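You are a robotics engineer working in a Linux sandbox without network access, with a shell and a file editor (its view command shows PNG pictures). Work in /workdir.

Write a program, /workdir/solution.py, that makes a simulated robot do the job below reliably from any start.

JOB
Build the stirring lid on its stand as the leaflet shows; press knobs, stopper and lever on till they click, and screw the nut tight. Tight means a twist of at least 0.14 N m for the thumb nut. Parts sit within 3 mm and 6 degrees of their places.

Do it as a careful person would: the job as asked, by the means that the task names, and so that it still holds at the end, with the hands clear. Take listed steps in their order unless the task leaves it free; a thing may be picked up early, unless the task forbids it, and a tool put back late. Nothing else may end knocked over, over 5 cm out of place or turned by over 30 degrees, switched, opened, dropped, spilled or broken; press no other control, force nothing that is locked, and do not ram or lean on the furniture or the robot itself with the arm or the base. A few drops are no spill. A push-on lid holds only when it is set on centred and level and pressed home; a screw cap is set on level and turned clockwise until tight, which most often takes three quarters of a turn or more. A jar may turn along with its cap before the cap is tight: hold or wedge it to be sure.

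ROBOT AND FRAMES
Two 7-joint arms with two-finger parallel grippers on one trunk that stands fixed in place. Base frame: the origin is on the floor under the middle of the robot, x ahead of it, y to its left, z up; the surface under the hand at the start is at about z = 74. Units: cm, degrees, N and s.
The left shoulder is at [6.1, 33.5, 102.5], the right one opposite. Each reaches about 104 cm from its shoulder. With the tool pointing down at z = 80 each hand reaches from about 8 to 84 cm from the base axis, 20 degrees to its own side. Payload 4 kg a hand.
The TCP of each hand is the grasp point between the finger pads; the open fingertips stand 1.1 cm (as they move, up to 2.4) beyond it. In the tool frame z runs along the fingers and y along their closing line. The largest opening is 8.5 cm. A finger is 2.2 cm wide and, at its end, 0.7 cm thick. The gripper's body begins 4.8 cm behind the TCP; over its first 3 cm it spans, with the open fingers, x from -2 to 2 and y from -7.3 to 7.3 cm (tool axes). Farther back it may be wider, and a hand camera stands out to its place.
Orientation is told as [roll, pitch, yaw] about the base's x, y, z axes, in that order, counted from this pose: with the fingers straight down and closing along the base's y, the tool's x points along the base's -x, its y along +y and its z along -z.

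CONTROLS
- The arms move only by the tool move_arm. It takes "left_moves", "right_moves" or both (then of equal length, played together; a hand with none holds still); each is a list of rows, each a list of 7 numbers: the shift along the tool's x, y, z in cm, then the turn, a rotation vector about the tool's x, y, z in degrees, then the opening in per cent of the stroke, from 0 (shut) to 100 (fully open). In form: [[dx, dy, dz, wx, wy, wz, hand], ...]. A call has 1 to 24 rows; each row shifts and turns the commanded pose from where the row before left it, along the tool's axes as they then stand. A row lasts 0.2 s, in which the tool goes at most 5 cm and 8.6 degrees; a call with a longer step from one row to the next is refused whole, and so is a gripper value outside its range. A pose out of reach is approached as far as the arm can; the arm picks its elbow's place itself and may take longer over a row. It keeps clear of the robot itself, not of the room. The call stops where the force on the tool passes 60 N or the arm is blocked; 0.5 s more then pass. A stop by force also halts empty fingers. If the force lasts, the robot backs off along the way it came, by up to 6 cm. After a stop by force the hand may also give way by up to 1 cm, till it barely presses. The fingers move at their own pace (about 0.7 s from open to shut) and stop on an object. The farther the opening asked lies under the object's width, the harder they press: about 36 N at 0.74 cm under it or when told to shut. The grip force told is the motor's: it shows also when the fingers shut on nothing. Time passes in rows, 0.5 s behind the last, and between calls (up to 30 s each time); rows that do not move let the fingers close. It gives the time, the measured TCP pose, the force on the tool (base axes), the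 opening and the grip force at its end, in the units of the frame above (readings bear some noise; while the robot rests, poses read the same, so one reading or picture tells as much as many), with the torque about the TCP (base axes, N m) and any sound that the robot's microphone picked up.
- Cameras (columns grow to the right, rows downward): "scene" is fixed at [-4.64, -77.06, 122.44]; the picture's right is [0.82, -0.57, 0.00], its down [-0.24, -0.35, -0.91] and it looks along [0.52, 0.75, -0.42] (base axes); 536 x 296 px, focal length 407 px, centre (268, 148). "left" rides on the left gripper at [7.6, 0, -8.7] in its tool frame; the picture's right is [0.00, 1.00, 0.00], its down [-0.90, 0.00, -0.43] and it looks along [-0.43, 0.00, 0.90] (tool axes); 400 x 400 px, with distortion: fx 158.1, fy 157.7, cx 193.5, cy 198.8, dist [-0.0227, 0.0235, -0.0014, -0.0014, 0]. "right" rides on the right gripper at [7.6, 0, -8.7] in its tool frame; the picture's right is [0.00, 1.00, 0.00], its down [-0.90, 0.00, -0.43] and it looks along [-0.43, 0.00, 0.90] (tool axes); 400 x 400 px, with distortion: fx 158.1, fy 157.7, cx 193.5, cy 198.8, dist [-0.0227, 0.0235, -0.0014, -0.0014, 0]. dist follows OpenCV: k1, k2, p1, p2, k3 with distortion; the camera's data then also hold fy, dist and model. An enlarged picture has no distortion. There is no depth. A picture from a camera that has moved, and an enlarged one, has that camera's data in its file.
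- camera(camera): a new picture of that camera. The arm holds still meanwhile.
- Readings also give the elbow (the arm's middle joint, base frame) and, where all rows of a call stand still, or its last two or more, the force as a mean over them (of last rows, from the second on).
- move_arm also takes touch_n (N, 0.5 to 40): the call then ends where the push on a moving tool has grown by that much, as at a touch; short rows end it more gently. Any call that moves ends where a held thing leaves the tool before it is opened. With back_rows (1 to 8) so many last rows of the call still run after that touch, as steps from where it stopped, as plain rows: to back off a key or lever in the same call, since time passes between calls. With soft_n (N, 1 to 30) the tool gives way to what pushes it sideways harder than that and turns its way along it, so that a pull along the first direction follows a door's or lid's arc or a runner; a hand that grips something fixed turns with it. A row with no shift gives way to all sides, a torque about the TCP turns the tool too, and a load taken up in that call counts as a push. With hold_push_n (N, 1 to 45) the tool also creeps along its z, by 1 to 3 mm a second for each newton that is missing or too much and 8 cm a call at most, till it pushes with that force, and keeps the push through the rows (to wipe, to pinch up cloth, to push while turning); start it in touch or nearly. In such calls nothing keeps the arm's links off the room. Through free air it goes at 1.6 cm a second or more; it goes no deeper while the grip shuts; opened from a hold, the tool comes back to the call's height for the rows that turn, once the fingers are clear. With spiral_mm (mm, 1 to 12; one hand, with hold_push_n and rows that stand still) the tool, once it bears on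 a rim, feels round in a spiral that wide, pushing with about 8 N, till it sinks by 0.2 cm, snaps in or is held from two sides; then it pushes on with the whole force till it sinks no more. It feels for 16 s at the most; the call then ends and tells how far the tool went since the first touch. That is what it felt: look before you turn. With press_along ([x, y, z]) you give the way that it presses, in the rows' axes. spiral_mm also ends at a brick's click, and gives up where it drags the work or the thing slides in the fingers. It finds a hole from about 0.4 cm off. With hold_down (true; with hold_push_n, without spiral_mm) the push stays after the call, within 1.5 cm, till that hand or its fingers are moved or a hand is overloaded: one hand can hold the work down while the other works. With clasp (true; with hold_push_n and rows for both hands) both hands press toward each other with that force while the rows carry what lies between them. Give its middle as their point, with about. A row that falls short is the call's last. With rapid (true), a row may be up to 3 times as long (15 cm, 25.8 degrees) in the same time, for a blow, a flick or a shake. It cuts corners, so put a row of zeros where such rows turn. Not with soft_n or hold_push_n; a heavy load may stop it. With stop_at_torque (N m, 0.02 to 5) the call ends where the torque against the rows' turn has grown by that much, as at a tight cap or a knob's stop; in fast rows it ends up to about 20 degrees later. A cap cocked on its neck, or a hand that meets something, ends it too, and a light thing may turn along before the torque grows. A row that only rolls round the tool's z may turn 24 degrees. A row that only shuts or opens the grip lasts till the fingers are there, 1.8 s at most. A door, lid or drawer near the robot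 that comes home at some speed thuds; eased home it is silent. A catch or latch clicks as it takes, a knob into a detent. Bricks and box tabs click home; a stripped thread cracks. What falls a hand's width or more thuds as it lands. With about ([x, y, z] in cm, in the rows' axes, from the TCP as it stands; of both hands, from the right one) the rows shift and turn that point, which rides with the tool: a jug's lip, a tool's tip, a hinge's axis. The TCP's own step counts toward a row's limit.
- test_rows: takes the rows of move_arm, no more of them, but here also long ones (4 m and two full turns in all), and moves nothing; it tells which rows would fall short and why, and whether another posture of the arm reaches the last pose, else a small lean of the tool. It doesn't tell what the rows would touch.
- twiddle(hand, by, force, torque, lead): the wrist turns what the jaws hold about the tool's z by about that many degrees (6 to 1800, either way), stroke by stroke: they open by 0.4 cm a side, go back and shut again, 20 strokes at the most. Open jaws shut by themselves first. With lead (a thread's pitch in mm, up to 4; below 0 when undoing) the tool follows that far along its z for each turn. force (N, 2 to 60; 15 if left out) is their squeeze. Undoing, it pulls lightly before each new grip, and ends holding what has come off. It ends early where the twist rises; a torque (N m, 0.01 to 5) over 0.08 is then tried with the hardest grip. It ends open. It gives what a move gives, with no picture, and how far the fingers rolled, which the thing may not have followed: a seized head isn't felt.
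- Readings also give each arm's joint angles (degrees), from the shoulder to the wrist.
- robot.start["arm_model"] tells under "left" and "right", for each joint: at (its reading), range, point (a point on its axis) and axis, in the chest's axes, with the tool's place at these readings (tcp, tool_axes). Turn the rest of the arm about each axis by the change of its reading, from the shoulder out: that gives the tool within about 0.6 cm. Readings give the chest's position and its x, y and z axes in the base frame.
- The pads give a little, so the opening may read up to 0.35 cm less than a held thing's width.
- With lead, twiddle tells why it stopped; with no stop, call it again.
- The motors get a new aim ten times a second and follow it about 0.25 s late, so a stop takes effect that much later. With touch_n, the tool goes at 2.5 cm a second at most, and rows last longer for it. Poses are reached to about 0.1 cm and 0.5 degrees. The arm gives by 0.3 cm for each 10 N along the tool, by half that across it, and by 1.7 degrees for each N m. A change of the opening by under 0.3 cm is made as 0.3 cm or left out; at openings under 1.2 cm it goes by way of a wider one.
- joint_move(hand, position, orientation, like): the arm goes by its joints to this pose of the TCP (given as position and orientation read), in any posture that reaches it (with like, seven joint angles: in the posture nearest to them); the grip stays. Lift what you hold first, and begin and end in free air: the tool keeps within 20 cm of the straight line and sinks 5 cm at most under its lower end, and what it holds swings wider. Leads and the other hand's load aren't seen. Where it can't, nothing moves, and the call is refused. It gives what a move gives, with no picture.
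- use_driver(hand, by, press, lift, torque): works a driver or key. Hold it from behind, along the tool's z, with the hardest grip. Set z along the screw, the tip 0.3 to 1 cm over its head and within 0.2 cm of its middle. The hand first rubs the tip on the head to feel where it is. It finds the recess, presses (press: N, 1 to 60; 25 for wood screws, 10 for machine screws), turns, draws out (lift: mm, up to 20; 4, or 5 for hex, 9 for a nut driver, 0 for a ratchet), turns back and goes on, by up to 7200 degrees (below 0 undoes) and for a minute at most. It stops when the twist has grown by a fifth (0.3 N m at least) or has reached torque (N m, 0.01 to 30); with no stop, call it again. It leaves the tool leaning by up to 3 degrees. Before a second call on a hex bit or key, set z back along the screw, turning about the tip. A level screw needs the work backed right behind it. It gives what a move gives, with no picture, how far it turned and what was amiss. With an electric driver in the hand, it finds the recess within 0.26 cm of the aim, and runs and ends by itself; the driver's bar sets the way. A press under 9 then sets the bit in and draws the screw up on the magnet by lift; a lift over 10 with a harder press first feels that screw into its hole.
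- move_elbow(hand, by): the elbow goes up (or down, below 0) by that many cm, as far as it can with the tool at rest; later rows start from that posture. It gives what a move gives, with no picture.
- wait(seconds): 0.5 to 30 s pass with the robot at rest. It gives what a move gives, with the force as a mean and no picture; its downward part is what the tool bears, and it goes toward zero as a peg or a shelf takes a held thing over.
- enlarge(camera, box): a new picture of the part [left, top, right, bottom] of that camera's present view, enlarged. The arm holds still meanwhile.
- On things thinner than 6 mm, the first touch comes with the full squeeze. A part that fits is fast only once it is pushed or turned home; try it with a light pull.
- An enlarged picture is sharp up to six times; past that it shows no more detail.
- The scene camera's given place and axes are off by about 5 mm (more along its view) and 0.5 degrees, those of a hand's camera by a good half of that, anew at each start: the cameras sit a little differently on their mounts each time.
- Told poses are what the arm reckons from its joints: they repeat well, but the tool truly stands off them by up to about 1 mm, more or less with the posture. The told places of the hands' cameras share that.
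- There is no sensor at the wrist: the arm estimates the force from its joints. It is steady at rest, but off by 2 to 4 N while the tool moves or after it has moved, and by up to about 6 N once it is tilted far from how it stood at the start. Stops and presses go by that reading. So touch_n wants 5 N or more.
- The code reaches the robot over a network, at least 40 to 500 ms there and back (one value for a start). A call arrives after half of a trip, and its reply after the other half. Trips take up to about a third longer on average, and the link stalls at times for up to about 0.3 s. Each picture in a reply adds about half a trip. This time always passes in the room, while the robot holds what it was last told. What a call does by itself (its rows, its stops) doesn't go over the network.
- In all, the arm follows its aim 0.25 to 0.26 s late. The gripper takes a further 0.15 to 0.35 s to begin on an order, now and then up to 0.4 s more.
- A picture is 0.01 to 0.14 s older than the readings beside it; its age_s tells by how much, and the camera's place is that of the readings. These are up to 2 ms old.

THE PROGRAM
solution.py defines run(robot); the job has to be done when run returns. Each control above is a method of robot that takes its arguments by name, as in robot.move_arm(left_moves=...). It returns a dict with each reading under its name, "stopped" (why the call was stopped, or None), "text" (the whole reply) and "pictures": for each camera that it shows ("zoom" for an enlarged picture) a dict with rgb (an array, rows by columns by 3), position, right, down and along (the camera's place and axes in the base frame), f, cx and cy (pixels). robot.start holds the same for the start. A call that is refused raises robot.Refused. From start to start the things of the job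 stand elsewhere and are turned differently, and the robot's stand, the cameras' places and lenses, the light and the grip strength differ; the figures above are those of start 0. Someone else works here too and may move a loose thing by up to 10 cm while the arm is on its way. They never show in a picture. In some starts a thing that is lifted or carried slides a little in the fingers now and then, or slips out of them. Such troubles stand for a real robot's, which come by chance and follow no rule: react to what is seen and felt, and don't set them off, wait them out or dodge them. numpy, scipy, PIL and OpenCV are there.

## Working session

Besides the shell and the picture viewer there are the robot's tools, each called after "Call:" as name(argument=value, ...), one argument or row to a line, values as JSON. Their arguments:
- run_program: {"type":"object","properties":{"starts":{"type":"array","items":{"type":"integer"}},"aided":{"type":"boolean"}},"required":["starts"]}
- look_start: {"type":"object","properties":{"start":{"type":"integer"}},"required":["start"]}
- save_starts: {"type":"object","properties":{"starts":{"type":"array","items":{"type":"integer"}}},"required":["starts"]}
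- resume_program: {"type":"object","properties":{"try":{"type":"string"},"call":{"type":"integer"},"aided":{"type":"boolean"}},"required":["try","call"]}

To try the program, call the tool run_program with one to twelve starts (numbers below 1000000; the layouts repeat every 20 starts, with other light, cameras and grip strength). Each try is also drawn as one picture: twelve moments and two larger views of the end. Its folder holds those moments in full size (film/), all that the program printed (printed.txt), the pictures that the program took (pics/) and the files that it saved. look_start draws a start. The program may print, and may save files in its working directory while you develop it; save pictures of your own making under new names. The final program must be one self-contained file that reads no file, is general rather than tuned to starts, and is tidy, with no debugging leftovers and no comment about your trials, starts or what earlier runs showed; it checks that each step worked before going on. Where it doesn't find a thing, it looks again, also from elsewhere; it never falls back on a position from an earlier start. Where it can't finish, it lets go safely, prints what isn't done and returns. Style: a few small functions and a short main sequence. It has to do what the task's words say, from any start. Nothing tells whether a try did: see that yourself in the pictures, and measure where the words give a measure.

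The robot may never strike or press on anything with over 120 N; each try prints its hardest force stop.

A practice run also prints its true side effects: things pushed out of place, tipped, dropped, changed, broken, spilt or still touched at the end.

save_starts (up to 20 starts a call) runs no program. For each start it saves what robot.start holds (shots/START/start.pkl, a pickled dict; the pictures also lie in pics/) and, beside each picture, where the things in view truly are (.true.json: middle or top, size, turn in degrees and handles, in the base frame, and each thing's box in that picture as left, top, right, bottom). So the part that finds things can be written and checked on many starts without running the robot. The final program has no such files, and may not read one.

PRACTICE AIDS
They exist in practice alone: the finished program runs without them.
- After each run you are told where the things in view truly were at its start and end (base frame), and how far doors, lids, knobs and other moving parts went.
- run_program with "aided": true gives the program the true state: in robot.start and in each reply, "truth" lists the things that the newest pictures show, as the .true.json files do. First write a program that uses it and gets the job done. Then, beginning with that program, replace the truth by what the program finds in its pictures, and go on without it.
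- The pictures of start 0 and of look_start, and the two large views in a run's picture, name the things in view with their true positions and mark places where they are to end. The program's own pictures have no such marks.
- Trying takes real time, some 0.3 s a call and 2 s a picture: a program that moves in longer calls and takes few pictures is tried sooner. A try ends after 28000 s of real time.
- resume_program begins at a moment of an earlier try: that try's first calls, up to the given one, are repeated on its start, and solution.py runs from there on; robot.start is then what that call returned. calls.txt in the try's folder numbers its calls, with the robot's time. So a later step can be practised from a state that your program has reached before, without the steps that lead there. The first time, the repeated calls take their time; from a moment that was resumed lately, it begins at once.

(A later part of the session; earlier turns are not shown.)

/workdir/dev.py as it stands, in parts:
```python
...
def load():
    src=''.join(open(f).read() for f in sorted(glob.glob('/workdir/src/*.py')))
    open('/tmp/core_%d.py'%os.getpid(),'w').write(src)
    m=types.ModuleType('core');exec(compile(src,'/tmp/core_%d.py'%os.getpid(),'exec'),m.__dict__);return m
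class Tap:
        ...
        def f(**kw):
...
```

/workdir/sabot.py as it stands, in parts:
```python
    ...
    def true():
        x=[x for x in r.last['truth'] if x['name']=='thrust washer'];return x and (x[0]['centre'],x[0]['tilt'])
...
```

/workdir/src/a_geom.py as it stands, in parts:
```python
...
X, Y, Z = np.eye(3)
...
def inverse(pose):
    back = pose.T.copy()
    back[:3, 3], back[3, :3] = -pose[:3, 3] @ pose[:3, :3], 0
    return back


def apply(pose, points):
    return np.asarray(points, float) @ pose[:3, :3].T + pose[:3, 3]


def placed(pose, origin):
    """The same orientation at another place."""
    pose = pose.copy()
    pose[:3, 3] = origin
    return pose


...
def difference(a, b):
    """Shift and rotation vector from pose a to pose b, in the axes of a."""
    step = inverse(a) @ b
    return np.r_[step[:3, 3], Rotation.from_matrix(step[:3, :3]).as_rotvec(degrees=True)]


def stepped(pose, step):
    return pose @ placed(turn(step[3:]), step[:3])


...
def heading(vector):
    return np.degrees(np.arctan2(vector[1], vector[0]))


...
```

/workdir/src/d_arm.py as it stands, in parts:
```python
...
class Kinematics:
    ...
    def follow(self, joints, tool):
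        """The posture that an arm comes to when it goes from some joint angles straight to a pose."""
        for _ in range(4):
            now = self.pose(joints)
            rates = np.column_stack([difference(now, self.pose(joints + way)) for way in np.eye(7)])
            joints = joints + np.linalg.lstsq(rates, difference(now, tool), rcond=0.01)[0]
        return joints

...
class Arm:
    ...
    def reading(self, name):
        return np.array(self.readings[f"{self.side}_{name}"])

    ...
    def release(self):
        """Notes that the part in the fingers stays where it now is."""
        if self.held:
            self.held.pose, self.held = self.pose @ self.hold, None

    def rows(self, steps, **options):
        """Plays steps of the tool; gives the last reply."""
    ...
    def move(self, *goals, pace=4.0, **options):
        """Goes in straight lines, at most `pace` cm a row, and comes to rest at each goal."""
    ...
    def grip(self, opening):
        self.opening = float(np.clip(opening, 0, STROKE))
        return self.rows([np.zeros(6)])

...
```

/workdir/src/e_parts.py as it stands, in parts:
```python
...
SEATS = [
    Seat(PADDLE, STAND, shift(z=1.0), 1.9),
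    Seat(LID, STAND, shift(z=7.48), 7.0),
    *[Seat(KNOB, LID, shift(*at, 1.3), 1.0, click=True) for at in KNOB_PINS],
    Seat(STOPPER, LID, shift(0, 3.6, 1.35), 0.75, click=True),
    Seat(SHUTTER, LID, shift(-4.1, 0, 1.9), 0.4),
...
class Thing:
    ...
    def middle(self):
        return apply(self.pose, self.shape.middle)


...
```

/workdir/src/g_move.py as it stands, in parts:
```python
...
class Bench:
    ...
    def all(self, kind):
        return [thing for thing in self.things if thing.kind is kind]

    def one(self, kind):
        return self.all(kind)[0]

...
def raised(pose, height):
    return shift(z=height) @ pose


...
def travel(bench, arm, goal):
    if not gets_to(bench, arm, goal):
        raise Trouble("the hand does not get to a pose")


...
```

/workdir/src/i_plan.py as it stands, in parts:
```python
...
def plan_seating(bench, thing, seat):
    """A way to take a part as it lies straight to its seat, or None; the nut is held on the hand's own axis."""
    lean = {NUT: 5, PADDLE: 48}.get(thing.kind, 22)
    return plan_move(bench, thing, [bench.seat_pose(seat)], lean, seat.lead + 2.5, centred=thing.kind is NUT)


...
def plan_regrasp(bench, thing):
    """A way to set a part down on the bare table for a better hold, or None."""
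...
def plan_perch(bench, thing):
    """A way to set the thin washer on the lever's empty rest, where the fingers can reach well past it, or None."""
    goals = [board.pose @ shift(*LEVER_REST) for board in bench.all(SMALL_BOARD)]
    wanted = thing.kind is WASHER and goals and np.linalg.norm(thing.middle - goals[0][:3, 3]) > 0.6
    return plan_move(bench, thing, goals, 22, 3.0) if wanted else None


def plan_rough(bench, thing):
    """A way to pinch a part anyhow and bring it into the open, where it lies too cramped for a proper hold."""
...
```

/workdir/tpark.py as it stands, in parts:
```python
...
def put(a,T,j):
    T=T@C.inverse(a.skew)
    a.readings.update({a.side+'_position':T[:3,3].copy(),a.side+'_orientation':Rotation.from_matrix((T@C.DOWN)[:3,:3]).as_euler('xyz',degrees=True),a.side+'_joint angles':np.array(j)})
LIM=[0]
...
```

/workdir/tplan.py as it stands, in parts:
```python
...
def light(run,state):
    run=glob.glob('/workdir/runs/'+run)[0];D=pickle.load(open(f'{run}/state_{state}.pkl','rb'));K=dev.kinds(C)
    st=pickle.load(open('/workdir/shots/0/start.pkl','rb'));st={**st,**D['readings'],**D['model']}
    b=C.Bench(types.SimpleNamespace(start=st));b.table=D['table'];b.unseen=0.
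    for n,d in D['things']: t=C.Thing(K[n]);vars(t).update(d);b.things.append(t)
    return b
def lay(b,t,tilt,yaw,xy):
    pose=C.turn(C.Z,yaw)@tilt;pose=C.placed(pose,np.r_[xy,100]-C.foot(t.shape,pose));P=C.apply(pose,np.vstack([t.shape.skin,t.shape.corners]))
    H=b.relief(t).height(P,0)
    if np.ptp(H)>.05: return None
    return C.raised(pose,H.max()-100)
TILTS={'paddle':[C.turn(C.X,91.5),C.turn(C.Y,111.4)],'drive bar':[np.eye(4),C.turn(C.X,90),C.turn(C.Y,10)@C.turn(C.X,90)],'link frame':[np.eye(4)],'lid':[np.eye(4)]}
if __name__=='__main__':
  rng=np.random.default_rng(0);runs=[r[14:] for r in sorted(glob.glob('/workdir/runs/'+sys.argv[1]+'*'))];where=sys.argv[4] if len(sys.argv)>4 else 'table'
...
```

```bash
cd /workdir && cat src/h_survey.py; cat dev.py
```

```text
# --------------------------------------------------------------------------------------- surveying

# Places to search from: how far ahead of the stand, and how far to its left.
LOOKOUTS = [(-10, -16), (-10, -32), (-10, 16), (-10, 32), (-16, -8),
            (-4, -44), (-16, -44), (-16, 8), (-4, 44), (-4, -2)]
# Heights over the table at which a part may lie: on a board, on the lid, and on the tip of the shaft.
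FLOORS = (1.0, 9.2, 13.8)


def camera_over(bench, x, y, height, yaw=0.0):
    """The pose of a hand, fingers down, that has its camera at a height over a spot of the table."""
    return shift(x, y, bench.table + height) @ turn(Z, yaw) @ DOWN @ shift(*-CAMERA[:3, 3])


def oblongs(view, colour, level, size):
    """Poses of the patches of a colour, at a height, that have about the size of an oblong."""
    ticks = np.arange(15, 80, 0.25), np.arange(-70, 70, 0.25)
    grid = np.stack(np.meshgrid(*ticks, level, indexing="ij"), axis=-1)[:, :, 0]
    mask = (sample(view.likeness(colour), view.project(grid)) > 0.4) & view.shows(grid, through_fingers=True)
    mask = cv2.morphologyEx(mask.astype(np.uint8), cv2.MORPH_OPEN, np.ones((3, 3)))
    for gap in (1, 7):
        closed = cv2.morphologyEx(mask, cv2.MORPH_CLOSE, np.ones((gap, gap)))
        for contour in cv2.findContours(closed, cv2.RETR_EXTERNAL, cv2.CHAIN_APPROX_SIMPLE)[0]:
            middle, sides, yaw = cv2.minAreaRect(grid[contour[:, 0, 1], contour[:, 0, 0], :2].astype(np.float32))
            for quarter in range(4):
                if abs(np.roll(sides, quarter) - size).max() < 2.6:
                    yield shift(*middle) @ turn(Z, yaw + 90 * quarter)


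def find_fixture(bench, kind, views, skew=180):
    """Finds the stand or a board by the slab that it has on the table, turned no more than so far."""
    slab = kind.shape.pieces[0]
    low, high = slab.corners.min(axis=0), slab.corners.max(axis=0)
    found = [(IDENTITY, 0.0)]
    for view in views:
        for pose in oblongs(view, slab.colour, bench.table + high[2], (high - low)[:2]):
            pose = pose @ shift(*-(low + high)[:2] / 2, bench.table)
            if abs(heading(pose[:3, 0])) <= skew:
                found.append(fit(kind.shape, pose, views, np.multiply(SLIDING, 2), None, 1.5, bench.blockers()))
    pose, share = max(found, key=lambda pair: pair[1])
    if share > 0.45:
        bench.things.append(Thing(kind, pose))
    return share > 0.45


def find_leaflet(bench, views):
    """Finds the leaflet behind the stand, so that the hands keep off it."""
    behind = shift(*bench.one(STAND).pose[:3, 3]) @ shift(11.5)
    tries = [fit(LEAFLET.shape, behind @ shift(y=aside) @ turn(Z, yaw), views, (3, 3, 0.001, 0.01, 0.01, 8), reach=2.0)
             for aside in (-6, -3, 0, 3, 6) for yaw in (-5, 5)]
    bench.things = [thing for thing in bench.things if thing.kind is not LEAFLET]
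    bench.things.append(Thing(LEAFLET, max(tries, key=lambda pair: pair[1])[0]))


def find_stand(bench):
    """Looks for the stand from one place after another."""
    for arm, x, y in zip(bench.arms * 2, (40, 40, 32, 32), (8, -5, 22, -20)):
        gets_to(bench, arm, camera_over(bench, x, y, 45))
        view = arm.panorama()
        if find_fixture(bench, STAND, [view]):
            return find_leaflet(bench, [view])
    raise Trouble("the stand is not to be seen")


def fingertip_views(bench, arm):
    """Pictures of those fingertips that stand out against the bare table."""
    eye, found = (arm.pose @ CAMERA)[:3, 3], []
    for tip in apply(arm.pose, [(1, 4.5 * side, 0) for side in PAIR]):
        behind = eye + (tip - eye) * (bench.table - eye[2]) / (tip[2] - eye[2])
        ahead, aside, _ = behind - bench.one(STAND).pose[:3, 3]
        if -21 < ahead < 8 and abs(aside) > 13:
            found.append(arm.look(tip, 1))
    return found


def calibrate(bench, arm):
    """Finds how a camera sits on its hand, and its colour cast, from pictures of the stand and of the fingers."""
    stand = bench.one(STAND)
    target, views, tips = apply(stand.pose, [0, 0, 4]), [], []
    for yaw, *lean in ((0, 0, -0.5), (0, 0, 0.5), (45, -0.5, 0), (90, -0.3, 0), (165, 0.1, 0), (270, -0.3, 0.1)):
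        pose = viewpoint(bench, arm, target, (*lean, 1), 25, yaw * arm.outward)
        if pose is not None and gets_to(bench, arm, pose):
            views.append(arm.look(target, 12))
            tips += fingertip_views(bench, arm)
    if len(views) < 3 or fit_mount(arm, stand, views, tips) < 0.3:
        raise Trouble(f"the {arm.side} camera does not make out the stand")


def fit_mount(arm, stand, views, tips):
    """Lays the stand and the fingers on the pictures by moving the camera on its hand; gives the share that agrees."""
    first, step = stand.pose, np.zeros(15)
    plate = apply(first, [[(x, y, 1.0) for x in np.linspace(-6, 9, 12) for y in (-6, 6)]])
    colour = np.median(np.hstack([sample(view.smooth, view.project(plate)) for view in views])[0], axis=0)
    arm.balance = np.array([0.92, 1.0, 1.065]) * colour[1] / colour
    for extra, rise, reach in (([], 0.05, 1.2), ([], 0.05, 0.6), (tips, 0.15, 0.25), (tips, 0.15, 0.2)):
        def place(step):
            arm.skew = turn(step[12:])
            arm.mount = stepped(inverse(CAMERA) @ arm.skew @ CAMERA, step[:6])
            return [stepped(first, step[6:12])] * len(views) + [view.tool for view in extra]

        sightings = [(STAND.shape, view) for view in views] + [(fingers(view.width), view) for view in extra]
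        spread = (0.25, 0.25, 0.4, 0.3, 0.3, 0.3, 1, 1, rise, 0.01, 0.01, 5, 0.15, 0.15, 0.4)
        step, share = adjust(sightings, place, spread, reach, step=step)
    stand.pose = place(step)[0]
    return share


def overlook(bench, arm, offsets, height):
    """Panoramas of an arm's side of the table, from places ahead of the stand and outward of it."""
    views, (x, y) = [], bench.one(STAND).pose[:2, 3]
    for ahead, outward in offsets:
        for yaw in (0, 15, -15, 30, -30):
            pose = camera_over(bench, x + ahead, y + outward * arm.outward, height, yaw)
            if arm.posture(pose) and bench.headroom(arm, [pose])[0] > 1.5 and gets_to(bench, arm, pose):
                views.append(arm.panorama())
                break
    return views


def taken(bench, kind, point):
    """Whether a point is off the table, or filled by the leaflet or a known part; the link may lie round a part."""
    behind = apply(inverse(bench.one(LEAFLET).pose), point)
    if behind[0] < -42 or abs(behind[1]) > 58 or behind[0] > (0.5 * behind[2] if abs(behind[1]) < 22 else 12):
        return True
    parts = bench.loose() + [thing for thing in bench.around(*bench.all(PADDLE)) if thing.fitted]
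    return kind is not LINK and any(piece.holds(apply(inverse(thing.pose), point), 0.3)
                                    for thing in parts for piece in thing.shape.pieces)


def sightings(bench, kind, views, floor):
    """Yields the pose and the share of each likely sight of a kind of part that lies about as high as a floor."""
    rise, blockers = kind.shape.patch * Z, bench.blockers(*bench.all(SMALL_BOARD), *bench.all(LARGE_BOARD))
    level = floor + kind.shape.middle[2] + rise[2]
    spots = [(point, point - rise) for point in candidates(kind, views, level, blockers)]
    if kind is PADDLE:
        in_holder = [apply(board.pose, (*PADDLE_HOLDER, 8.0)) for board in bench.all(LARGE_BOARD)]
        spots = [(point, point) for point in in_holder + candidates(kind, views, floor, blockers)[:4]] + spots
    for point, middle in itertools.islice((spot for spot in spots if not taken(bench, kind, spot[0])), 8):
        seeing = sorted((view for view in views if view.shows(point[None])[0]),
                        key=lambda view: angle(view.camera[:3, 3] - point, Z))
        if seeing:
            yield recognise(kind, middle, seeing[:2], bench.relief(), bench.blockers())


def take_stock(bench, views, kinds, floor):
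    """Looks through panoramas for the parts whose places are not known."""
    for kind in kinds:
        wanted, doubtful = [thing for thing in bench.all(kind) if thing.pose is None], []
        for pose, share in sightings(bench, kind, views, floor) if wanted else ():
            if share < 0.55:
                doubtful.append((pose, share))
            elif not taken(bench, kind, apply(pose, kind.shape.middle)):
                wanted.pop().pose = pose
            if not wanted:
                break
        for pose, share in sorted(doubtful, key=lambda pair: -pair[1]):
            if wanted and share > 0.3 and not taken(bench, kind, apply(pose, kind.shape.middle)):
                wanted.pop().pose = pose


def overview(bench, arm):
    """Panoramas of all that lies on an arm's side of the stand, from higher up on the side of the large parts."""
    return overlook(bench, arm, ((-10, 16), (-10, 32)), 35 + 5 * arm.outward)


def survey(bench):
    """Finds the stand, sets the cameras right by it, and finds the boards, the leaflet and the parts."""
    find_stand(bench)
    views = []
    for arm, board in zip(bench.arms, (LARGE_BOARD, SMALL_BOARD)):
        calibrate(bench, arm)
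        bench.table = bench.one(STAND).pose[2, 3]
        side = overview(bench, arm)
        if not find_fixture(bench, board, side, 45):
            find_fixture(bench, board, overlook(bench, arm, ((-14, 22), (-4, 28)), 45), 45)
        views += side
    find_leaflet(bench, views)
    bench.things += [Thing(seat.kind) for seat in SEATS]
    bench.unseen = 0.0
    take_stock(bench, views, PLAINEST_FIRST, bench.table + FLOORS[0])


def restock(bench):
    """Looks over the table again for loose parts that have been moved."""
    views = [view for arm in bench.arms for view in overview(bench, arm)]
    doubted = {thing: thing.pose for thing in bench.loose()
               if fit(thing.shape, thing.pose, views, SLIDING, blockers=bench.blockers(thing))[1] < 0.3}
    for thing in doubted:
        thing.pose = None
    take_stock(bench, views, PLAINEST_FIRST, bench.table + FLOORS[0])
    for thing, pose in doubted.items():
        if thing.pose is None and not taken(bench, thing.kind, apply(pose, thing.shape.middle)):
            thing.pose = pose


def search(bench, thing):
    """Looks for a part near where it was, all over the table and on the stand; yields whenever it seems found."""
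    x, y = bench.one(STAND).pose[:2, 3]
    near = [] if thing.pose is None else [(min(thing.middle[0] - x - 4, -4), thing.middle[1] - y)]
    for ahead, aside in near + LOOKOUTS:
        thing.pose = None
        for arm in sorted(bench.arms, key=lambda arm: -arm.outward * (y + aside)):
            views = overlook(bench, arm, [(ahead, (aside + side) * arm.outward) for side in (-6, 6)], 32)
            if len(views) == 2:
                for floor in FLOORS if abs(aside) < 8 else FLOORS[:1]:
                    take_stock(bench, views, [thing.kind], bench.table + floor)
                break
        if thing.pose is not None:
            yield
    thing.pose = None


def look_round(bench, arm, thing):
    """Close pictures of a part from several sides; none if the hand does not get to two of them."""
    radius, span = thing.shape.radius + 2.0, 17 + thing.shape.radius
    views = look_from(bench, arm, thing.middle, radius, [(-0.1, 0.6, 1), (-0.55, 0, 1), (-0.1, -0.6, 1)], span)
    if len(views) < 2:
        views += look_from(bench, arm, thing.middle, radius, [(0, 0, 1), (0.4, 0, 1)], span)
    return views if len(views) > 1 else []


def examine(bench, arm, thing):
    """Finds just how a loose part lies; tells whether it is still there."""
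    kind, views = thing.kind, look_round(bench, arm, thing)
    if not views:
        return False
    pose, share = recognise(kind, thing.middle, views, bench.relief(thing), bench.blockers(thing))
    if share < (0.58 if kind is LID else 0.35):
        return False
    thing.pose = pose
    if kind.hole and not hole_is_down(bench, arm, thing, views):
        thing.pose = pose @ kind.flip
    return True


def hole_is_down(bench, arm, thing, views):
    """Looks at the ends of a part until it is plain whether the hole is in the end taken for its underside."""
    axis = unit(thing.pose[:3, 2] * [1, 1, 0])
    for side, veer in itertools.product((0, 25, -25), (0, 180)):
        evidence = hole_shows(thing.kind, thing.pose, views, bench.blockers(thing))
        if abs(evidence) > 0.1:
            break
        views = views + look_from(bench, arm, thing.middle, 2.0, [apply(turn(Z, side + veer), axis) + 0.9 * Z], 18)
    return evidence > 0
"""development helpers (not part of the solution)"""
import glob,json,pickle,time,os,sys,types
import numpy as np,cv2
def load():
    src=''.join(open(f).read() for f in sorted(glob.glob('/workdir/src/*.py')))
    open('/tmp/core_%d.py'%os.getpid(),'w').write(src)
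    m=types.ModuleType('core');exec(compile(src,'/tmp/core_%d.py'%os.getpid(),'exec'),m.__dict__);return m
class Tap:
    """logs every call; keeps what is needed to rebuild the views"""
    def __init__(s,robot,n0=0):
        s._r=robot;s.start=robot.start;s.Refused=robot.Refused;s.n=n0;s.tag='';s.log=open('calls.log','w');s.more=open('more.log','w');s.meta=[];s.last=dict(robot.start)
    def __getattr__(s,name):
        def f(**kw):
            t=time.time();s.n+=1
            short={k:(v if not k.endswith('moves') else (len(v),np.round(np.sum(v,0)[:6],2).tolist(),round(v[-1][6],1))) for k,v in kw.items()}
            short=' '.join(f'{k[0] if k.endswith("moves") else k}={v}' for k,v in short.items() if k not in('position','orientation','like')).replace(', ',',')
            try: r=getattr(s._r,name)(**kw)
            except s.Refused as e:
                print(s.n,s.tag,name,short,'REFUSED',e,file=s.log,flush=True);raise
            s.last.update(r)
            side=kw.get('hand') or kw.get('camera') or ('left' if 'left_moves' in kw else 'right')
            if name in('enlarge','camera'):
                s.meta.append(dict(n=s.n,tag=s.tag,side=side,read={k:v for k,v in s.last.items() if k.startswith(side+'_')},truth=r.get('truth')))
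                print(s.n,s.tag,name,short,'%.1fs'%(time.time()-t),file=s.log,flush=True)
            else:
                extra=[l for l in r['text'].split('\n') if not l.startswith(('left_','right_','time','chest','stopped')) and 'joints allow' not in l]
                print(s.n,s.tag,name,short,'->',*[str(r.get(side+'_'+k)).replace(', ',',') for k in('position','orientation','force','gripper_width')],r['stopped'] or '',*extra,file=s.log,flush=True)
                print(s.n,r.get('time'),'%.1fs'%(time.time()-t),*[r.get(side+'_'+k) for k in('moment','grasp_force','joint angles')],file=s.more,flush=True)
            return r
        return f
    def save(s):
        pickle.dump(s.meta,open('meta.pkl','wb'))
class FakeArm:
    def __init__(s,side): s.side=side;s.mount=np.eye(4);s.skew=np.eye(4);s.balance=np.ones(3)
def views(C,run,arms=None,lo=0,hi=1e9):
    """rebuilds the views of a run: list of views with .tag and .n"""
    arms=arms or {k:FakeArm(k) for k in('left','right')};out=[]
    M=pickle.load(open(run+'/meta.pkl','rb'))
    F=sorted(glob.glob(run+'/pics/*_zoom.json'),key=lambda f:int(os.path.basename(f).split('_')[0]))[-len(M):]
    for m,f in zip(M,F):
        f=[f]
        if m['side']=='scene' or not lo<=m['n']<=hi: continue
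        p=json.load(open(f[0]));p['rgb']=cv2.imread(f[0][:-4]+'png')[...,::-1].copy()
        a=arms[m['side']];r=m['read'];T=np.eye(4)
        T[:3,:3]=C.Rotation.from_euler('xyz',r[a.side+'_orientation'],degrees=True).as_matrix()
        a.told=C.placed(T@C.DOWN,r[a.side+'_position']);a.width=r[a.side+'_gripper_width']
        v=C.View(p,a);v.tag=m['tag'];v.n=m['n'];v.truth=m.get('truth');out.append(v)
    return out,arms
def truth(s):
    th={}
    for c in ['scene','left','right']:
        for t in json.load(open(f'/workdir/shots/{s%20}/pics/000_{c}.true.json'))['things']: th[t['name'],tuple(t['centre'])]=t
    return list(th.values())
def sheet(ims,cols,name='a',scale=1.0):
    ims=list(ims)
    while len(ims)%cols: ims.append(np.zeros_like(ims[0]))
    im=np.vstack([np.hstack(ims[i:i+cols]) for i in range(0,len(ims),cols)])
    if scale!=1: im=cv2.resize(im,None,fx=scale,fy=scale,interpolation=cv2.INTER_AREA)
    cv2.imwrite(f'/workdir/v/{name}.png',im[...,::-1] if im.ndim==3 else im)
def overlay(C,view,items,zoom=2,crop=None,allEdges=False,gamma=1.0):
    """items: (shape,pose[,colour]); crop=(world point, radius cm) -> 400x400 tile"""
    if crop is None: x0,y0,size=0,0,view.rgb.shape[1];out=size*zoom
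    else:
        c=view.project(np.array(crop[0],float));r=crop[1]*view.scale(np.array(crop[0],float));x0,y0,size=c[0]-r,c[1]-r,2*r;out=200*zoom
    k=out/size
    im=cv2.warpAffine(view.rgb,np.array([[k,0,-x0*k],[0,k,-y0*k]]),(out,out),flags=cv2.INTER_CUBIC)
    if gamma!=1: im=(255*(im/255.)**gamma).astype('u1')
    for it in items:
        shape,pose=it[:2];col=it[2] if len(it)>2 else (255,0,255)
        eye=C.apply(C.inverse(pose),view.camera[:3,3])
        if allEdges:
            f=(shape.faces*C.unit(shape.points-eye)[:,None]).sum(2)<0
            i=np.flatnonzero((f[:,0]!=f[:,1])|(f.all(1)&((shape.faces[:,0]*shape.faces[:,1]).sum(1)<.85)))
            i=i[shape.entries(eye,shape.points[i]).min(1)>.998]
        else: i=shape.outline(eye)[0]
        for p in (view.project(C.apply(pose,shape.points[i]))-[x0,y0])*k:
            if abs(p).max()<1e4: cv2.circle(im,(int(p[0]*8),int(p[1]*8)),7,col,-1,cv2.LINE_AA,3)
    return im
def rectify(C,view,pose,xs,ys,res=40,grid=True):
    """the picture seen on the plane z=0 of pose"""
    u,v=np.meshgrid(np.arange(xs[0],xs[1],1/res),np.arange(ys[1],ys[0],-1/res))
    im=cv2.remap(view.rgb,view.project(C.apply(pose,np.stack([u,v,0*u],-1))).astype('f4'),None,cv2.INTER_CUBIC)
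    if grid:
        for x in range(int(np.ceil(xs[0])),int(xs[1])+1):
            for y in range(int(np.ceil(ys[0])),int(ys[1])+1):
                cv2.circle(im,(int(round((x-xs[0])*res)),int(round((ys[1]-y)*res))),1+(x%5==0 and y%5==0),(255,0,255),-1)
    return im
def bundle(C,make,p0,instances,arms=(),spans=(.4,.25,.15,.08,.06),psig=.3,spacing=.15,verbose=True,creases=True,sheen=0):
    """make(p)->pieces; instances: [pose,views,spread]; refines p, poses and the arms' mounts"""
    p=np.array(p0,float);n=len(p);ni=len(instances)
    x=np.r_[p,np.zeros(6*ni),np.concatenate([C.difference(np.eye(4),a.mount) for a in arms]) if arms else []]
    x0=np.r_[p,np.zeros(6*ni+6*len(arms))]
    sig=np.r_[np.full(n,1.)*psig,np.concatenate([i[2] for i in instances]),np.tile([.25,.25,.4,.3,.3,.3],len(arms))]
    base=[i[0].copy() for i in instances]
    def state(x):
        for k,a in enumerate(arms): a.mount=C.stepped(np.eye(4),x[n+6*ni+6*k:][:6])
        return [C.stepped(C.placed(np.eye(4),b[:3,3]),x[n+6*k:][:6])@C.placed(b,[0,0,0]) for k,b in enumerate(base)]
    from scipy.spatial import cKDTree
    for span in spans:
        pieces=make(x[:n]);S=C.Shape(pieces,spacing,creases,sheen)
        counts=np.maximum(np.round(np.linalg.norm(np.vstack([q.edges for q in pieces])[:,1],axis=1)/spacing),1).astype(int)*(np.repeat(S.colours,[len(q.edges) for q in pieces])!='')
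        al=np.concatenate([(np.arange(c)+.5)/max(c,1) for c in counts]);ei=np.repeat(np.arange(len(counts)),counts)
        def pts(p):
            e=np.vstack([q.edges for q in make(p)])[ei];return e[:,0]+al[:,None]*e[:,1]
        P0=S.points;dP=np.array([(pts(x[:n]+.01*w)-P0)/.01 for w in np.eye(n)]).reshape(n,len(P0),3);pl=x[:n].copy();tree=cKDTree(P0)
        poses=state(x);obs=[]
        for k,i in enumerate(instances):
            for v in i[1]:
                q,pix,nor,st=C.find_edges(S,poses[k],v,span,i[3](v) if len(i)>3 else ())
                if len(q): obs.append((k,v,tree.query(q)[1],pix,nor,st*min(1,60/len(q)),np.full(len(q),max(.6*span*v.scale(poses[k][:3,3]),1))))
        def res(x):
            poses=state(x);P=P0+np.tensordot(x[:n]-pl,dP,1)
            return np.concatenate([((v.project(C.apply(poses[k],P[i]))-pix)*nor).sum(1) for k,v,i,pix,nor,_,_ in obs])
        w=np.concatenate([o[5] for o in obs]);tol=np.concatenate([o[6] for o in obs])
        x=x0+C.settle(lambda s:res(x0+s),w,tol,x-x0,sig)
    r=res(x)
    for i,T in zip(instances,state(x)): i[0]=T
    if verbose: print('inliers %.2f rms %.2f'%(np.average(abs(r)<1.5*tol,weights=w),np.sqrt(np.average(np.minimum(r*r,4),weights=w))),'p',np.round(x[:n],3).tolist())
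    return x[:n]
RUNS={0:'008_start0',**{s:f'009_start{s}' for s in(1,2,4,7,11,13,14,16)}}
def getrun(C,s):
    V,arms=views(C,'/workdir/runs/'+RUNS[s])
    if os.path.exists('/workdir/mounts.pkl'):
        M=pickle.load(open('/workdir/mounts.pkl','rb'))
        for k,a in arms.items():
            if (s,k) in M: a.mount,a.balance=M[s,k]
    return V,arms
NAMES={'clamp knob':'KNOB','vent stopper':'STOPPER','spout shutter':'SHUTTER','short spring':'SHORT_SPRING','thumb lever':'LEVER','shaft seal':'SEAL','long spring':'LONG_SPRING','link frame':'LINK','thrust washer':'WASHER','drive bar':'BAR','thumb nut':'NUT','pouring lid':'LID','stirring paddle':'PADDLE'}
def kinds(C): return {k.name:k for k in C.FIXTURES+C.PLAINEST_FIRST}
def fakebench(C,s=0):
    st=pickle.load(open(f'/workdir/shots/{s%20}/start.pkl','rb'))
    return C.Bench(types.SimpleNamespace(start=st))
def loadpano(C,run):
    D=pickle.load(open(run+'/pano.pkl','rb'));b=fakebench(C,int(run.split('start')[-1]));A={a.side:a for a in b.arms};V=[]
    for k,a in A.items(): a.mount,a.balance=D['arms'][k]
    for rgb,told,f,c,tool,w,side in D['views']:
        v=C.View(dict(rgb=rgb,right=told[:3,0],down=told[:3,1],along=told[:3,2],position=told[:3,3],f=f,cx=c[0],cy=c[1]),A[side]);v.told_tool,v.width=tool,w;V.append(v)
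    b.things=[C.Thing(kinds(C)[n],p) for n,p in D['things']];b.table=b.one(C.STAND).pose[2,3]
    return b,V
```

```bash
cd /workdir && ls -d runs/*/state_9.pkl | tr '\n' ' '; echo; python3 - <<'E'
import json,glob
for s in range(20):
    T=json.load(open(f'shots/{s}/pics/000_scene.true.json'))['things']
    print(s,[(t['name'],t['centre'],t.get('size'),t.get('yaw')) for t in T if 'table' in t['name'] or 'bench' in t['name'] or 'stand' in t['name']])
E
cat runs/064_start116/pics/809_zoom.json
```

```text
runs/014_start0/state_9.pkl runs/019_start11/state_9.pkl runs/020_start1/state_9.pkl runs/020_start2/state_9.pkl runs/020_start4/state_9.pkl runs/020_start5/state_9.pkl runs/020_start6/state_9.pkl runs/020_start8/state_9.pkl runs/020_start9/state_9.pkl runs/021_start10/state_9.pkl runs/021_start12/state_9.pkl runs/021_start13/state_9.pkl runs/021_start14/state_9.pkl runs/021_start15/state_9.pkl runs/021_start16/state_9.pkl runs/021_start17/state_9.pkl runs/021_start19/state_9.pkl runs/021_start7/state_9.pkl runs/022_start14/state_9.pkl runs/022_start16/state_9.pkl runs/022_start18/state_9.pkl runs/022_start3/state_9.pkl runs/022_start5/state_9.pkl runs/022_start6/state_9.pkl runs/024_start20/state_9.pkl runs/024_start21/state_9.pkl runs/025_start24/state_9.pkl runs/025_start26/state_9.pkl runs/025_start27/state_9.pkl runs/026_start29/state_9.pkl runs/026_start31/state_9.pkl runs/026_start32/state_9.pkl runs/031_start36/state_9.pkl runs/031_start37/state_9.pkl runs/043_start40/state_9.pkl runs/043_start43/state_9.pkl runs/047_start39/state_9.pkl runs/047_start44/state_9.pkl runs/051_start55/state_9.pkl runs/051_start56/state_9.pkl runs/051_start57/state_9.pkl runs/051_start58/state_9.pkl runs/052_start47/state_9.pkl runs/052_start58/state_9.pkl runs/053_start58/state_9.pkl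 runs/062_start70/state_9.pkl runs/062_start72/state_9.pkl runs/062_start93/state_9.pkl runs/062_start97/state_9.pkl 
0 []
1 []
2 []
3 []
4 []
5 []
6 []
7 []
8 []
9 []
10 []
11 [('lid stand', [52.9, 7.8, 78.4], [17.0, 14.0, 8.9], -90.0)]
12 []
13 []
14 []
15 []
16 []
17 []
18 []
19 []
{"position": [44.75, -22.33, 91.84], "right": [0.8412, -0.5393, 0.0389], "down": [-0.4269, -0.7067, -0.5643], "along": [0.3318, 0.4581, -0.8247], "f": 591.0, "cx": 212.6, "cy": 92.9, "age_s": 0.022}
```

View /workdir/runs/064_start116/film.png

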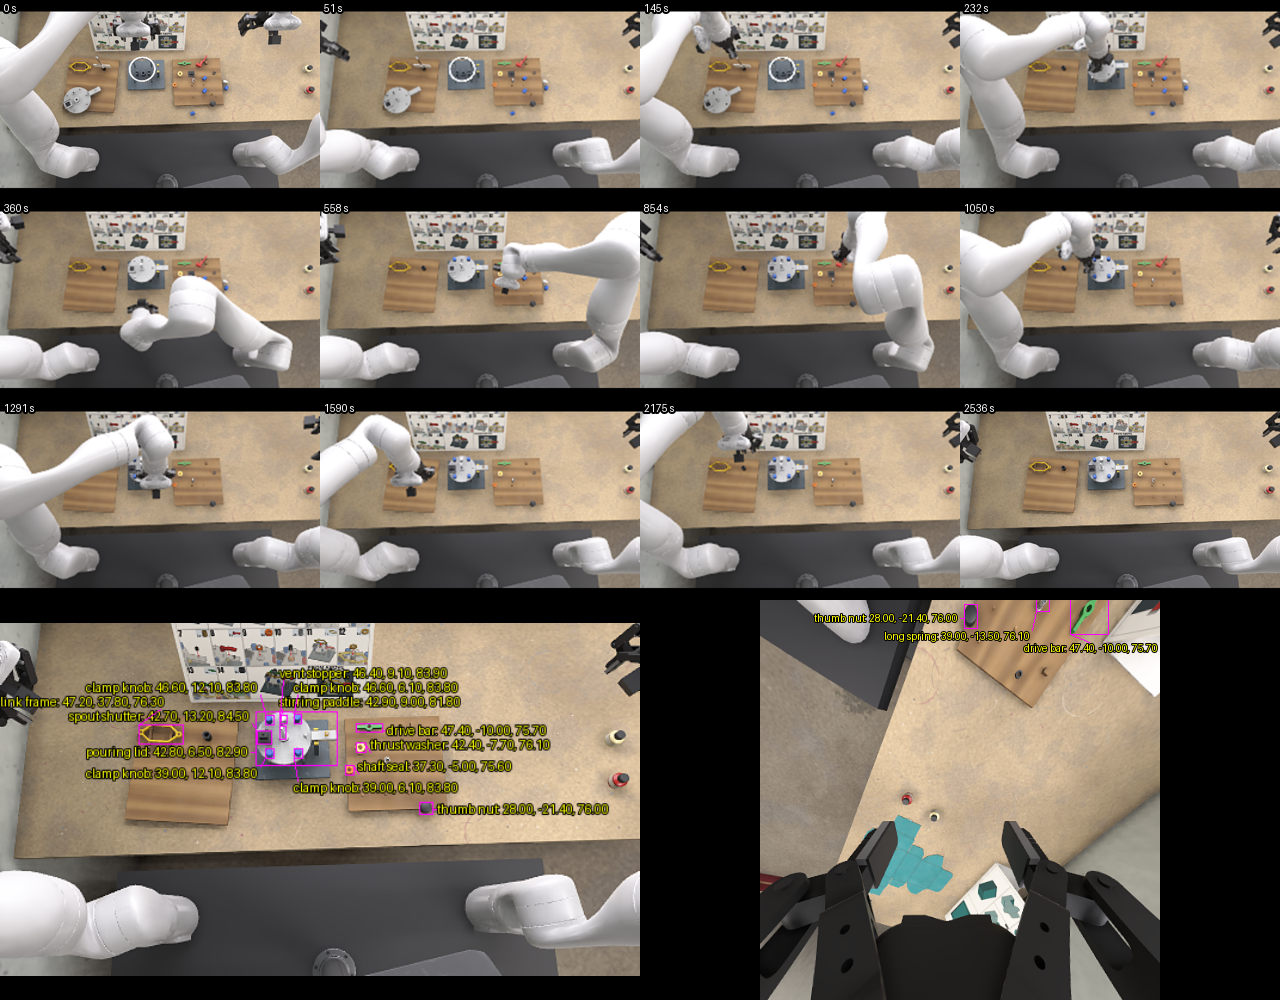

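```bash
cd /workdir && cat > tcarry.py <<'E'
"""offline: where do carried parts go? tcarry.py runs seats"""
import dev,sys,numpy as np,time,pickle,glob,types
C=dev.load();np.set_printoptions(precision=1,suppress=True)
import tplan
tplan.C=C
class Fake:
    Refused=KeyError
    def __init__(s,b): s.b=b;s.path=[];s.calls=[]
    def arm(s,side): return s.b.arms[side=='right']
    def put(s,a,j):
        T=a.kinematics.pose(j);a.readings[a.side+'_joint angles']=j;return T
    def fin(s,a,T):
        a.readings[a.side+'_position']=T[:3,3].copy();a.readings[a.side+'_orientation']=C.Rotation.from_matrix((T@C.DOWN)[:3,:3]).as_euler('xyz',degrees=True)
        return dict(text='',stopped=None)
    def note(s,a,T):
        if a.held: s.path.append(C.apply(T@a.hold,a.held.shape.middle))
    def move_arm(s,left_moves=None,right_moves=None,**k):
        a=s.arm('left' if left_moves else 'right');T=a.told;j=a.reading('joint angles');rows=left_moves or right_moves
        for r in rows:
            T=C.stepped(T,np.array(r[:6]));s.note(a,T)
        for T2 in (C.stepped(a.told,C.difference(a.told,T)*f) for f in (.25,.5,.75,1)): j=a.kinematics.follow(j,T2)
        s.put(a,j);a.readings[a.side+'_gripper_width']=a.held and a.gripped or rows[-1][6]*.085;s.calls.append('m');return s.fin(a,T)
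    def joint_move(s,hand,position,orientation,like):
        a=s.arm(hand);j0=a.reading('joint angles')
        for j in np.linspace(j0,like,10): s.note(a,a.kinematics.pose(j))
        s.put(a,np.array(like));T=np.eye(4);T[:3,:3]=C.Rotation.from_euler('xyz',orientation,degrees=True).as_matrix();s.calls.append('j')
        return s.fin(a,C.placed(T@C.DOWN,position))
def carry(b,r,t,p,lift):
    a=p.arm;a.grip(p.start.opening);tool=p.start.part@p.grasp;C.travel(b,a,C.raised(tool,4));a.move(tool)
    a.held,a.hold,a.gripped=t,C.inverse(p.grasp),p.width;t.pose=None;a.grip(0);a.move(C.raised(a.pose,3.5));r.path=[];r.calls=[]
    C.travel(b,a,C.raised(p.end.part@p.grasp,lift));P=np.array(r.path)-b.one(C.STAND).pose[:3,3];calls=''.join(r.calls)
    a.move(p.end.part@p.grasp);a.release();a.grip(p.end.opening);a.move(C.raised(a.pose,4))
    return P,calls
def bench(run,i):
    b=tplan.light(run,i);r=Fake(b)
    for a in b.arms: a.robot=r
    return b,r
def fetch(b,r,t,seat,show=False):
    out=[];k=t.kind
    for n in range(5):
        perch=n<2 and C.plan_perch(b,t);d=not perch and C.plan_seating(b,t,seat);p=perch or d or C.plan_regrasp(b,t) or C.plan_rough(b,t)
        P,calls=carry(b,r,t,p,seat.lead+2.5 if d else 3);i=P[:,0].argmin()
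        out.append('%s%s w%.1f %s x%.0f(z%.0f) top%.0f'%('S' if d else 'g',p.arm.side[0],p.width,calls,P[i,0],P[i,2],P[:,2].max())+('!!' if P[i,0]<-19 else ''))
        if show: print(P[::3].round().astype(int).tolist())
        if d: break
        pose=t.pose
        if k is C.LEVER and t.pose[2,2]>.9: t.pose=tplan.lay(b,t,k.rests[1],C.heading(t.pose[:3,0]),t.middle[:2])
        elif t.pose[2,2]>.8 and not perch: t.pose=tplan.lay(b,t,np.eye(4),C.heading(t.pose[:3,0]),t.middle[:2])
        if t.pose is None: t.pose=pose
    return out
if __name__=='__main__':
  for run in sys.argv[1].split(','):
    for i in map(int,sys.argv[2].split(',')):
        try: b,r=bench(run,i)
        except FileNotFoundError: continue
        seat=C.SEATS[i];t=max((t for t in b.all(seat.kind) if not t.fitted and t.pose is not None),key=lambda t:t.pose[2,2],default=None)
        if t is None: continue
        try: print(run,'sx%.0f'%b.one(C.STAND).pose[0,3],t.kind.name,' | '.join(fetch(b,r,t,seat,len(sys.argv)>3)),flush=True)
        except C.Trouble as e: print(run,t.kind.name,'TROUBLE',e)
E
time python3 tcarry.py 051_start56,031_start36 9 show
```

```text
[[5, -27, 6], [0, -19, 8], [-6, -14, 9], [-10, -11, 10], [-11, -10, 11], [-12, -7, 15], [-13, -2, 21], [-14, 0, 16], [-14, 0, 4]]
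[[-14, 0, 7], [-14, 0, 12], [-12, -1, 13], [-10, -2, 13], [-8, -4, 14], [-6, -5, 15], [-4, -6, 16], [-2, -7, 17], [0, -7, 14]]
051_start56 sx43 lever gr w6.6 jjm x-14(z24) top24 | Sr w1.6 mjjm x-14(z12) top17
[[5, -27, 6], [0, -19, 8], [-6, -14, 9], [-10, -11, 10], [-11, -10, 11], [-12, -7, 15], [-13, -2, 21], [-14, 0, 18], [-14, 0, 8]]
[[-13, 0, 7], [-14, 0, 12], [-12, -1, 13], [-10, -2, 13], [-8, -4, 14], [-6, -5, 15], [-4, -6, 16], [-2, -7, 17], [0, -7, 14]]
031_start36 sx43 lever gr w6.6 jjm x-14(z24) top24 | Sr w1.6 mjjm x-14(z12) top17
real	0m6.903s
user	0m6.915s
sys	0m0.148s
```

```bash
cd /workdir && (python3 tcarry.py 024_start20,024_start21,020_start2,043_start43,047_start44,022_start5,025_start26,052_start47,020_start8,026_start29 0,1,2,3,4,5,6,7,8,9,10,11,12,13,14,15 > /tmp/c1.txt 2>&1 &) ; time python3 tcarry.py 062_start70,026_start31,062_start72,062_start93,022_start14,051_start55,051_start56,062_start97,051_start58,047_start39 0,1,2,3,4,5,6,7,8,9,10,11,12,13,14,15 > /tmp/c2.txt 2>&1; sleep 20; wc -l /tmp/c1.txt /tmp/c2.txt; cat /tmp/c1.txt /tmp/c2.txt | python3 -c "
import sys,re,collections
n=0;H=collections.Counter();X=collections.Counter()
for l in sys.stdin:
    m=re.findall(r'(\w)(\w) w\S+ \w* x(-?\d+)\(z(\d+)\) top(\d+)',l)
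    if not m: print(l,end='')
    for k,a,x,z,t in m: H[k,int(t)//3*3]+=1;X[int(x)//2*2]+=1
    if any(int(x)<-17 or (k=='g' and int(t)>14) or int(t)>24 for k,a,x,z,t in m): print(l,end='')
print(sorted(H.items()));print(sorted(X.items()))
"
```

```text
Still running in the background as job /tmp/bash_jobs.1000/fa5dd591fa78 (pid 16745).
```

```bash
wc -l /tmp/c1.txt /tmp/c2.txt; tail -n 2 /tmp/c1.txt /tmp/c2.txt; cat > /workdir/cs.py <<'E'
import sys,re,collections
n=0;H=collections.Counter();X=collections.Counter()
for l in sys.stdin:
    m=re.findall(r'(\w)(\w) w\S+ \w* x(-?\d+)\(z(\d+)\) top(\d+)',l)
    if not m: print(l,end='')
    for k,a,x,z,t in m: H[k,int(t)//3*3]+=1;X[int(x)//2*2]+=1
    if any(int(x)<-17 or (k=='g' and int(t)>14) or int(t)>24 for k,a,x,z,t in m): print(l,end='')
print(sorted(H.items()));print(sorted(X.items()))
E
cat /tmp/c1.txt /tmp/c2.txt | python3 /workdir/cs.py
```

```text
  159 /tmp/c1.txt
  153 /tmp/c2.txt
  312 total
==> /tmp/c1.txt <==
026_start29 sx48 drive bar Sl w1.8 m x-0(z17) top17
026_start29 sx48 thumb nut gr w2.4 mjjm x-16(z10) top12 | gr w2.4 jjm x-14(z12) top12 | Sl w2.4 m x-14(z6) top21

==> /tmp/c2.txt <==
047_start39 sx48 washer gr w2.1 jm x-1(z6) top6 | Sr w2.1 m x-0(z20) top20
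047_start39 sx48 drive bar Sr w1.8 m x-0(z17) top17
024_start20 sx48 lid Sl w2.2 mjjm x-10(z7) top26
024_start20 sx48 knob gr w1.9 jjjm x-20(z4) top4!! | gl w1.5 mjjjm x-14(z4) top19 | Sr w1.5 m x-11(z7) top16
024_start20 sx48 stopper gr w1.3 mjjm x-14(z19) top19 | Sl w1.3 m x-11(z7) top24
024_start21 sx53 knob gr w1.5 mjjjm x-14(z15) top15 | Sl w1.5 m x-11(z7) top16
024_start21 sx53 knob gr w1.5 mjjm x-14(z15) top15 | Sr w1.5 m x-14(z6) top16
020_start2 sx53 stopper gl w2.2 jjm x-14(z9) top9 | gr w1.3 mjjjjm x-38(z4) top15!! | Sl w1.3 mjjm x-14(z9) top21
043_start43 sx48 lid Sl w2.2 jjm x-12(z6) top26
043_start43 sx48 knob gl w1.5 mjjjjm x-34(z4) top12!! | Sl w1.5 m x-13(z6) top24
043_start43 sx48 knob gr w1.5 mjm x-14(z7) top16 | gl w1.5 mjjm x-14(z4) top15 | Sr w1.5 m x-11(z7) top16
043_start43 sx48 stopper gl w1.3 mjjm x-16(z5) top16 | Sr w1.3 m x-11(z7) top24
047_start44 sx48 knob gr w1.5 mjjjjm x-14(z8) top31 | Sl w1.5 mjm x-13(z7) top15
047_start44 sx48 knob gl w1.5 jjjjm x-35(z4) top12!! | Sl w1.5 m x-13(z6) top24
047_start44 sx48 stopper gr w1.3 mjjm x-14(z19) top19 | Sr w1.3 m x-11(z7) top24
047_start44 sx48 thumb nut Sl w2.4 jm x-20(z4) top19!!
022_start5 sx43 lid Sl w2.2 jjm x-12(z6) top26
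022_start5 sx43 knob gr w1.5 mjjm x-14(z15) top16 | Sr w1.5 mjm x-13(z7) top15
025_start26 sx48 knob gr w1.5 mjjjm x-14(z15) top15 | Sr w1.5 mjm x-14(z12) top15
025_start26 sx48 shutter Sr w1.2 jjm x-0(z6) top25
052_start47 sx48 lid Sl w2.2 mjjm x-13(z8) top26
052_start47 sx48 knob gl w1.5 mjjm x-24(z3) top15!! | Sl w1.5 mjm x-14(z7) top15
052_start47 sx48 knob gr w1.5 jjjm x-24(z4) top12!! | Sl w1.5 m x-14(z6) top24
052_start47 sx48 knob gr w2.5 mjjm x-14(z19) top19 | gr w1.5 mjjm x-14(z4) top6 | Sl w1.5 m x-11(z7) top16
020_start8 sx48 lid Sl w2.2 jjm x-10(z6) top26
020_start8 sx48 knob gr w1.5 mjjm x-17(z6) top6 | gl w1.5 mjjm x-14(z4) top15 | Sl w1.5 m x-14(z6) top24
020_start8 sx48 stopper gr w1.3 mjjm x-20(z4) top15!! | Sr w1.3 m x-11(z7) top24
026_start29 sx48 lid Sl w2.2 jjm x-12(z6) top26
062_start70 knob TROUBLE the hand does not get to a pose
062_start70 sx48 knob gl w1.5 mjm x-20(z5) top12!! | Sr w1.5 mjm x-14(z7) top16
062_start70 sx48 stopper gl w1.3 mjjm x-20(z3) top12!! | Sr w1.3 mjjm x-14(z10) top24
026_start31 sx53 lid Sl w2.2 jjm x-11(z6) top26
026_start31 sx53 knob gl w1.5 mjjjm x-21(z4) top13!! | Sl w1.5 m x-12(z6) top16
026_start31 sx53 knob gl w1.5 jjm x-14(z6) top6 | gr w1.5 mjjjm x-26(z4) top15!! | Sl w1.5 m x-11(z7) top16
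026_start31 sx53 thumb nut gr w2.4 mjjm x-20(z6) top6!! | gr w2.4 mjjjjm x-14(z8) top13 | Sl w2.4 m x-11(z7) top21
062_start72 sx43 knob gr w1.5 jjjm x-14(z24) top24 | Sr w1.5 mjm x-14(z9) top15
062_start93 sx53 stopper gr w2.4 mjjm x-14(z15) top15 | gr w1.3 jjm x-14(z4) top4 | Sl w1.3 mjjm x-14(z13) top21
062_start93 sx53 seal Sl w1.9 mjjm x-16(z6) top26
022_start14 sx43 knob gl w1.5 mjm x-14(z10) top15 | Sr w1.5 mjm x-14(z7) top15
022_start14 sx43 knob gr w1.5 jjjm x-21(z4) top15!! | Sr w1.5 m x-14(z6) top16
022_start14 sx43 lever gl w6.6 mjjm x-14(z10) top19 | Sr w1.6 mjjm x-14(z12) top17
022_start14 sx43 seal gr w1.9 mjjjm x-15(z5) top15 | Sr w1.9 m x-14(z5) top20
051_start55 sx48 knob gl w1.5 mjjjm x-14(z15) top15 | Sl w1.5 mjm x-14(z12) top15
051_start55 sx48 stopper gr w1.3 mjjm x-14(z19) top19 | Sr w1.3 m x-11(z7) top24
051_start56 sx43 knob gr w1.5 mjjm x-19(z6) top6 | Sr w1.5 m x-14(z6) top16
051_start56 sx43 lever gr w6.6 jjm x-14(z24) top24 | Sr w1.6 mjjm x-14(z12) top17
051_start56 sx43 thumb nut gr w2.4 mjjm x-15(z7) top15 | gl w2.4 mjjm x-15(z5) top9 | Sr w2.4 m x-13(z6) top21
062_start97 sx43 lid Sl w2.2 jjm x-7(z6) top26
062_start97 sx43 knob gr w1.5 mjjjm x-17(z5) top15 | Sr w1.5 mjjm x-14(z9) top24
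062_start97 sx43 knob gr w1.5 mjjjm x-19(z5) top12 | Sr w1.5 mjm x-14(z9) top15
062_start97 sx43 thumb nut Sl w2.4 jm x-19(z4) top19!!
051_start58 sx53 lid Sl w2.2 jjm x-11(z6) top26
051_start58 sx53 knob gr w1.5 mjjm x-14(z19) top19 | Sr w1.5 mjm x-14(z7) top16
051_start58 sx53 stopper gl w2.2 mjjjm x-14(z11) top15 | gr w1.3 jjm x-14(z6) top6 | Sl w1.3 mjjm x-14(z7) top24
047_start39 sx48 knob gr w1.5 mjjm x-14(z19) top19 | Sr w1.5 mjm x-14(z7) top21
047_start39 sx48 knob gr w1.5 mjjjm x-16(z7) top15 | Sl w1.5 m x-14(z6) top24
047_start39 sx48 knob gl w1.6 mjjm x-14(z19) top19 | gr w1.5 jjm x-14(z4) top4 | gr w1.5 jjm x-14(z5) top5 | gr w1.5 jjm x-14(z4) top5 | Sr w1.5 mjm x-14(z7) top16
047_start39 sx48 stopper gr w1.3 mjjm x-19(z4) top9!! | Sr w1.3 m x-11(z7) top24
[(('S', 12), 15), (('S', 15), 103), (('S', 18), 90), (('S', 21), 60), (('S', 24), 43), (('g', 3), 24), (('g', 6), 56), (('g', 9), 18), (('g', 12), 20), (('g', 15), 21), (('g', 18), 9), (('g', 24), 2), (('g', 30), 1)]
[(-38, 1), (-36, 1), (-34, 1), (-26, 1), (-24, 2), (-22, 2), (-20, 10), (-18, 7), (-16, 17), (-14, 174), (-12, 43), (-10, 18), (-8, 11), (-6, 18), (-4, 7), (-2, 26), (0, 123)]
```

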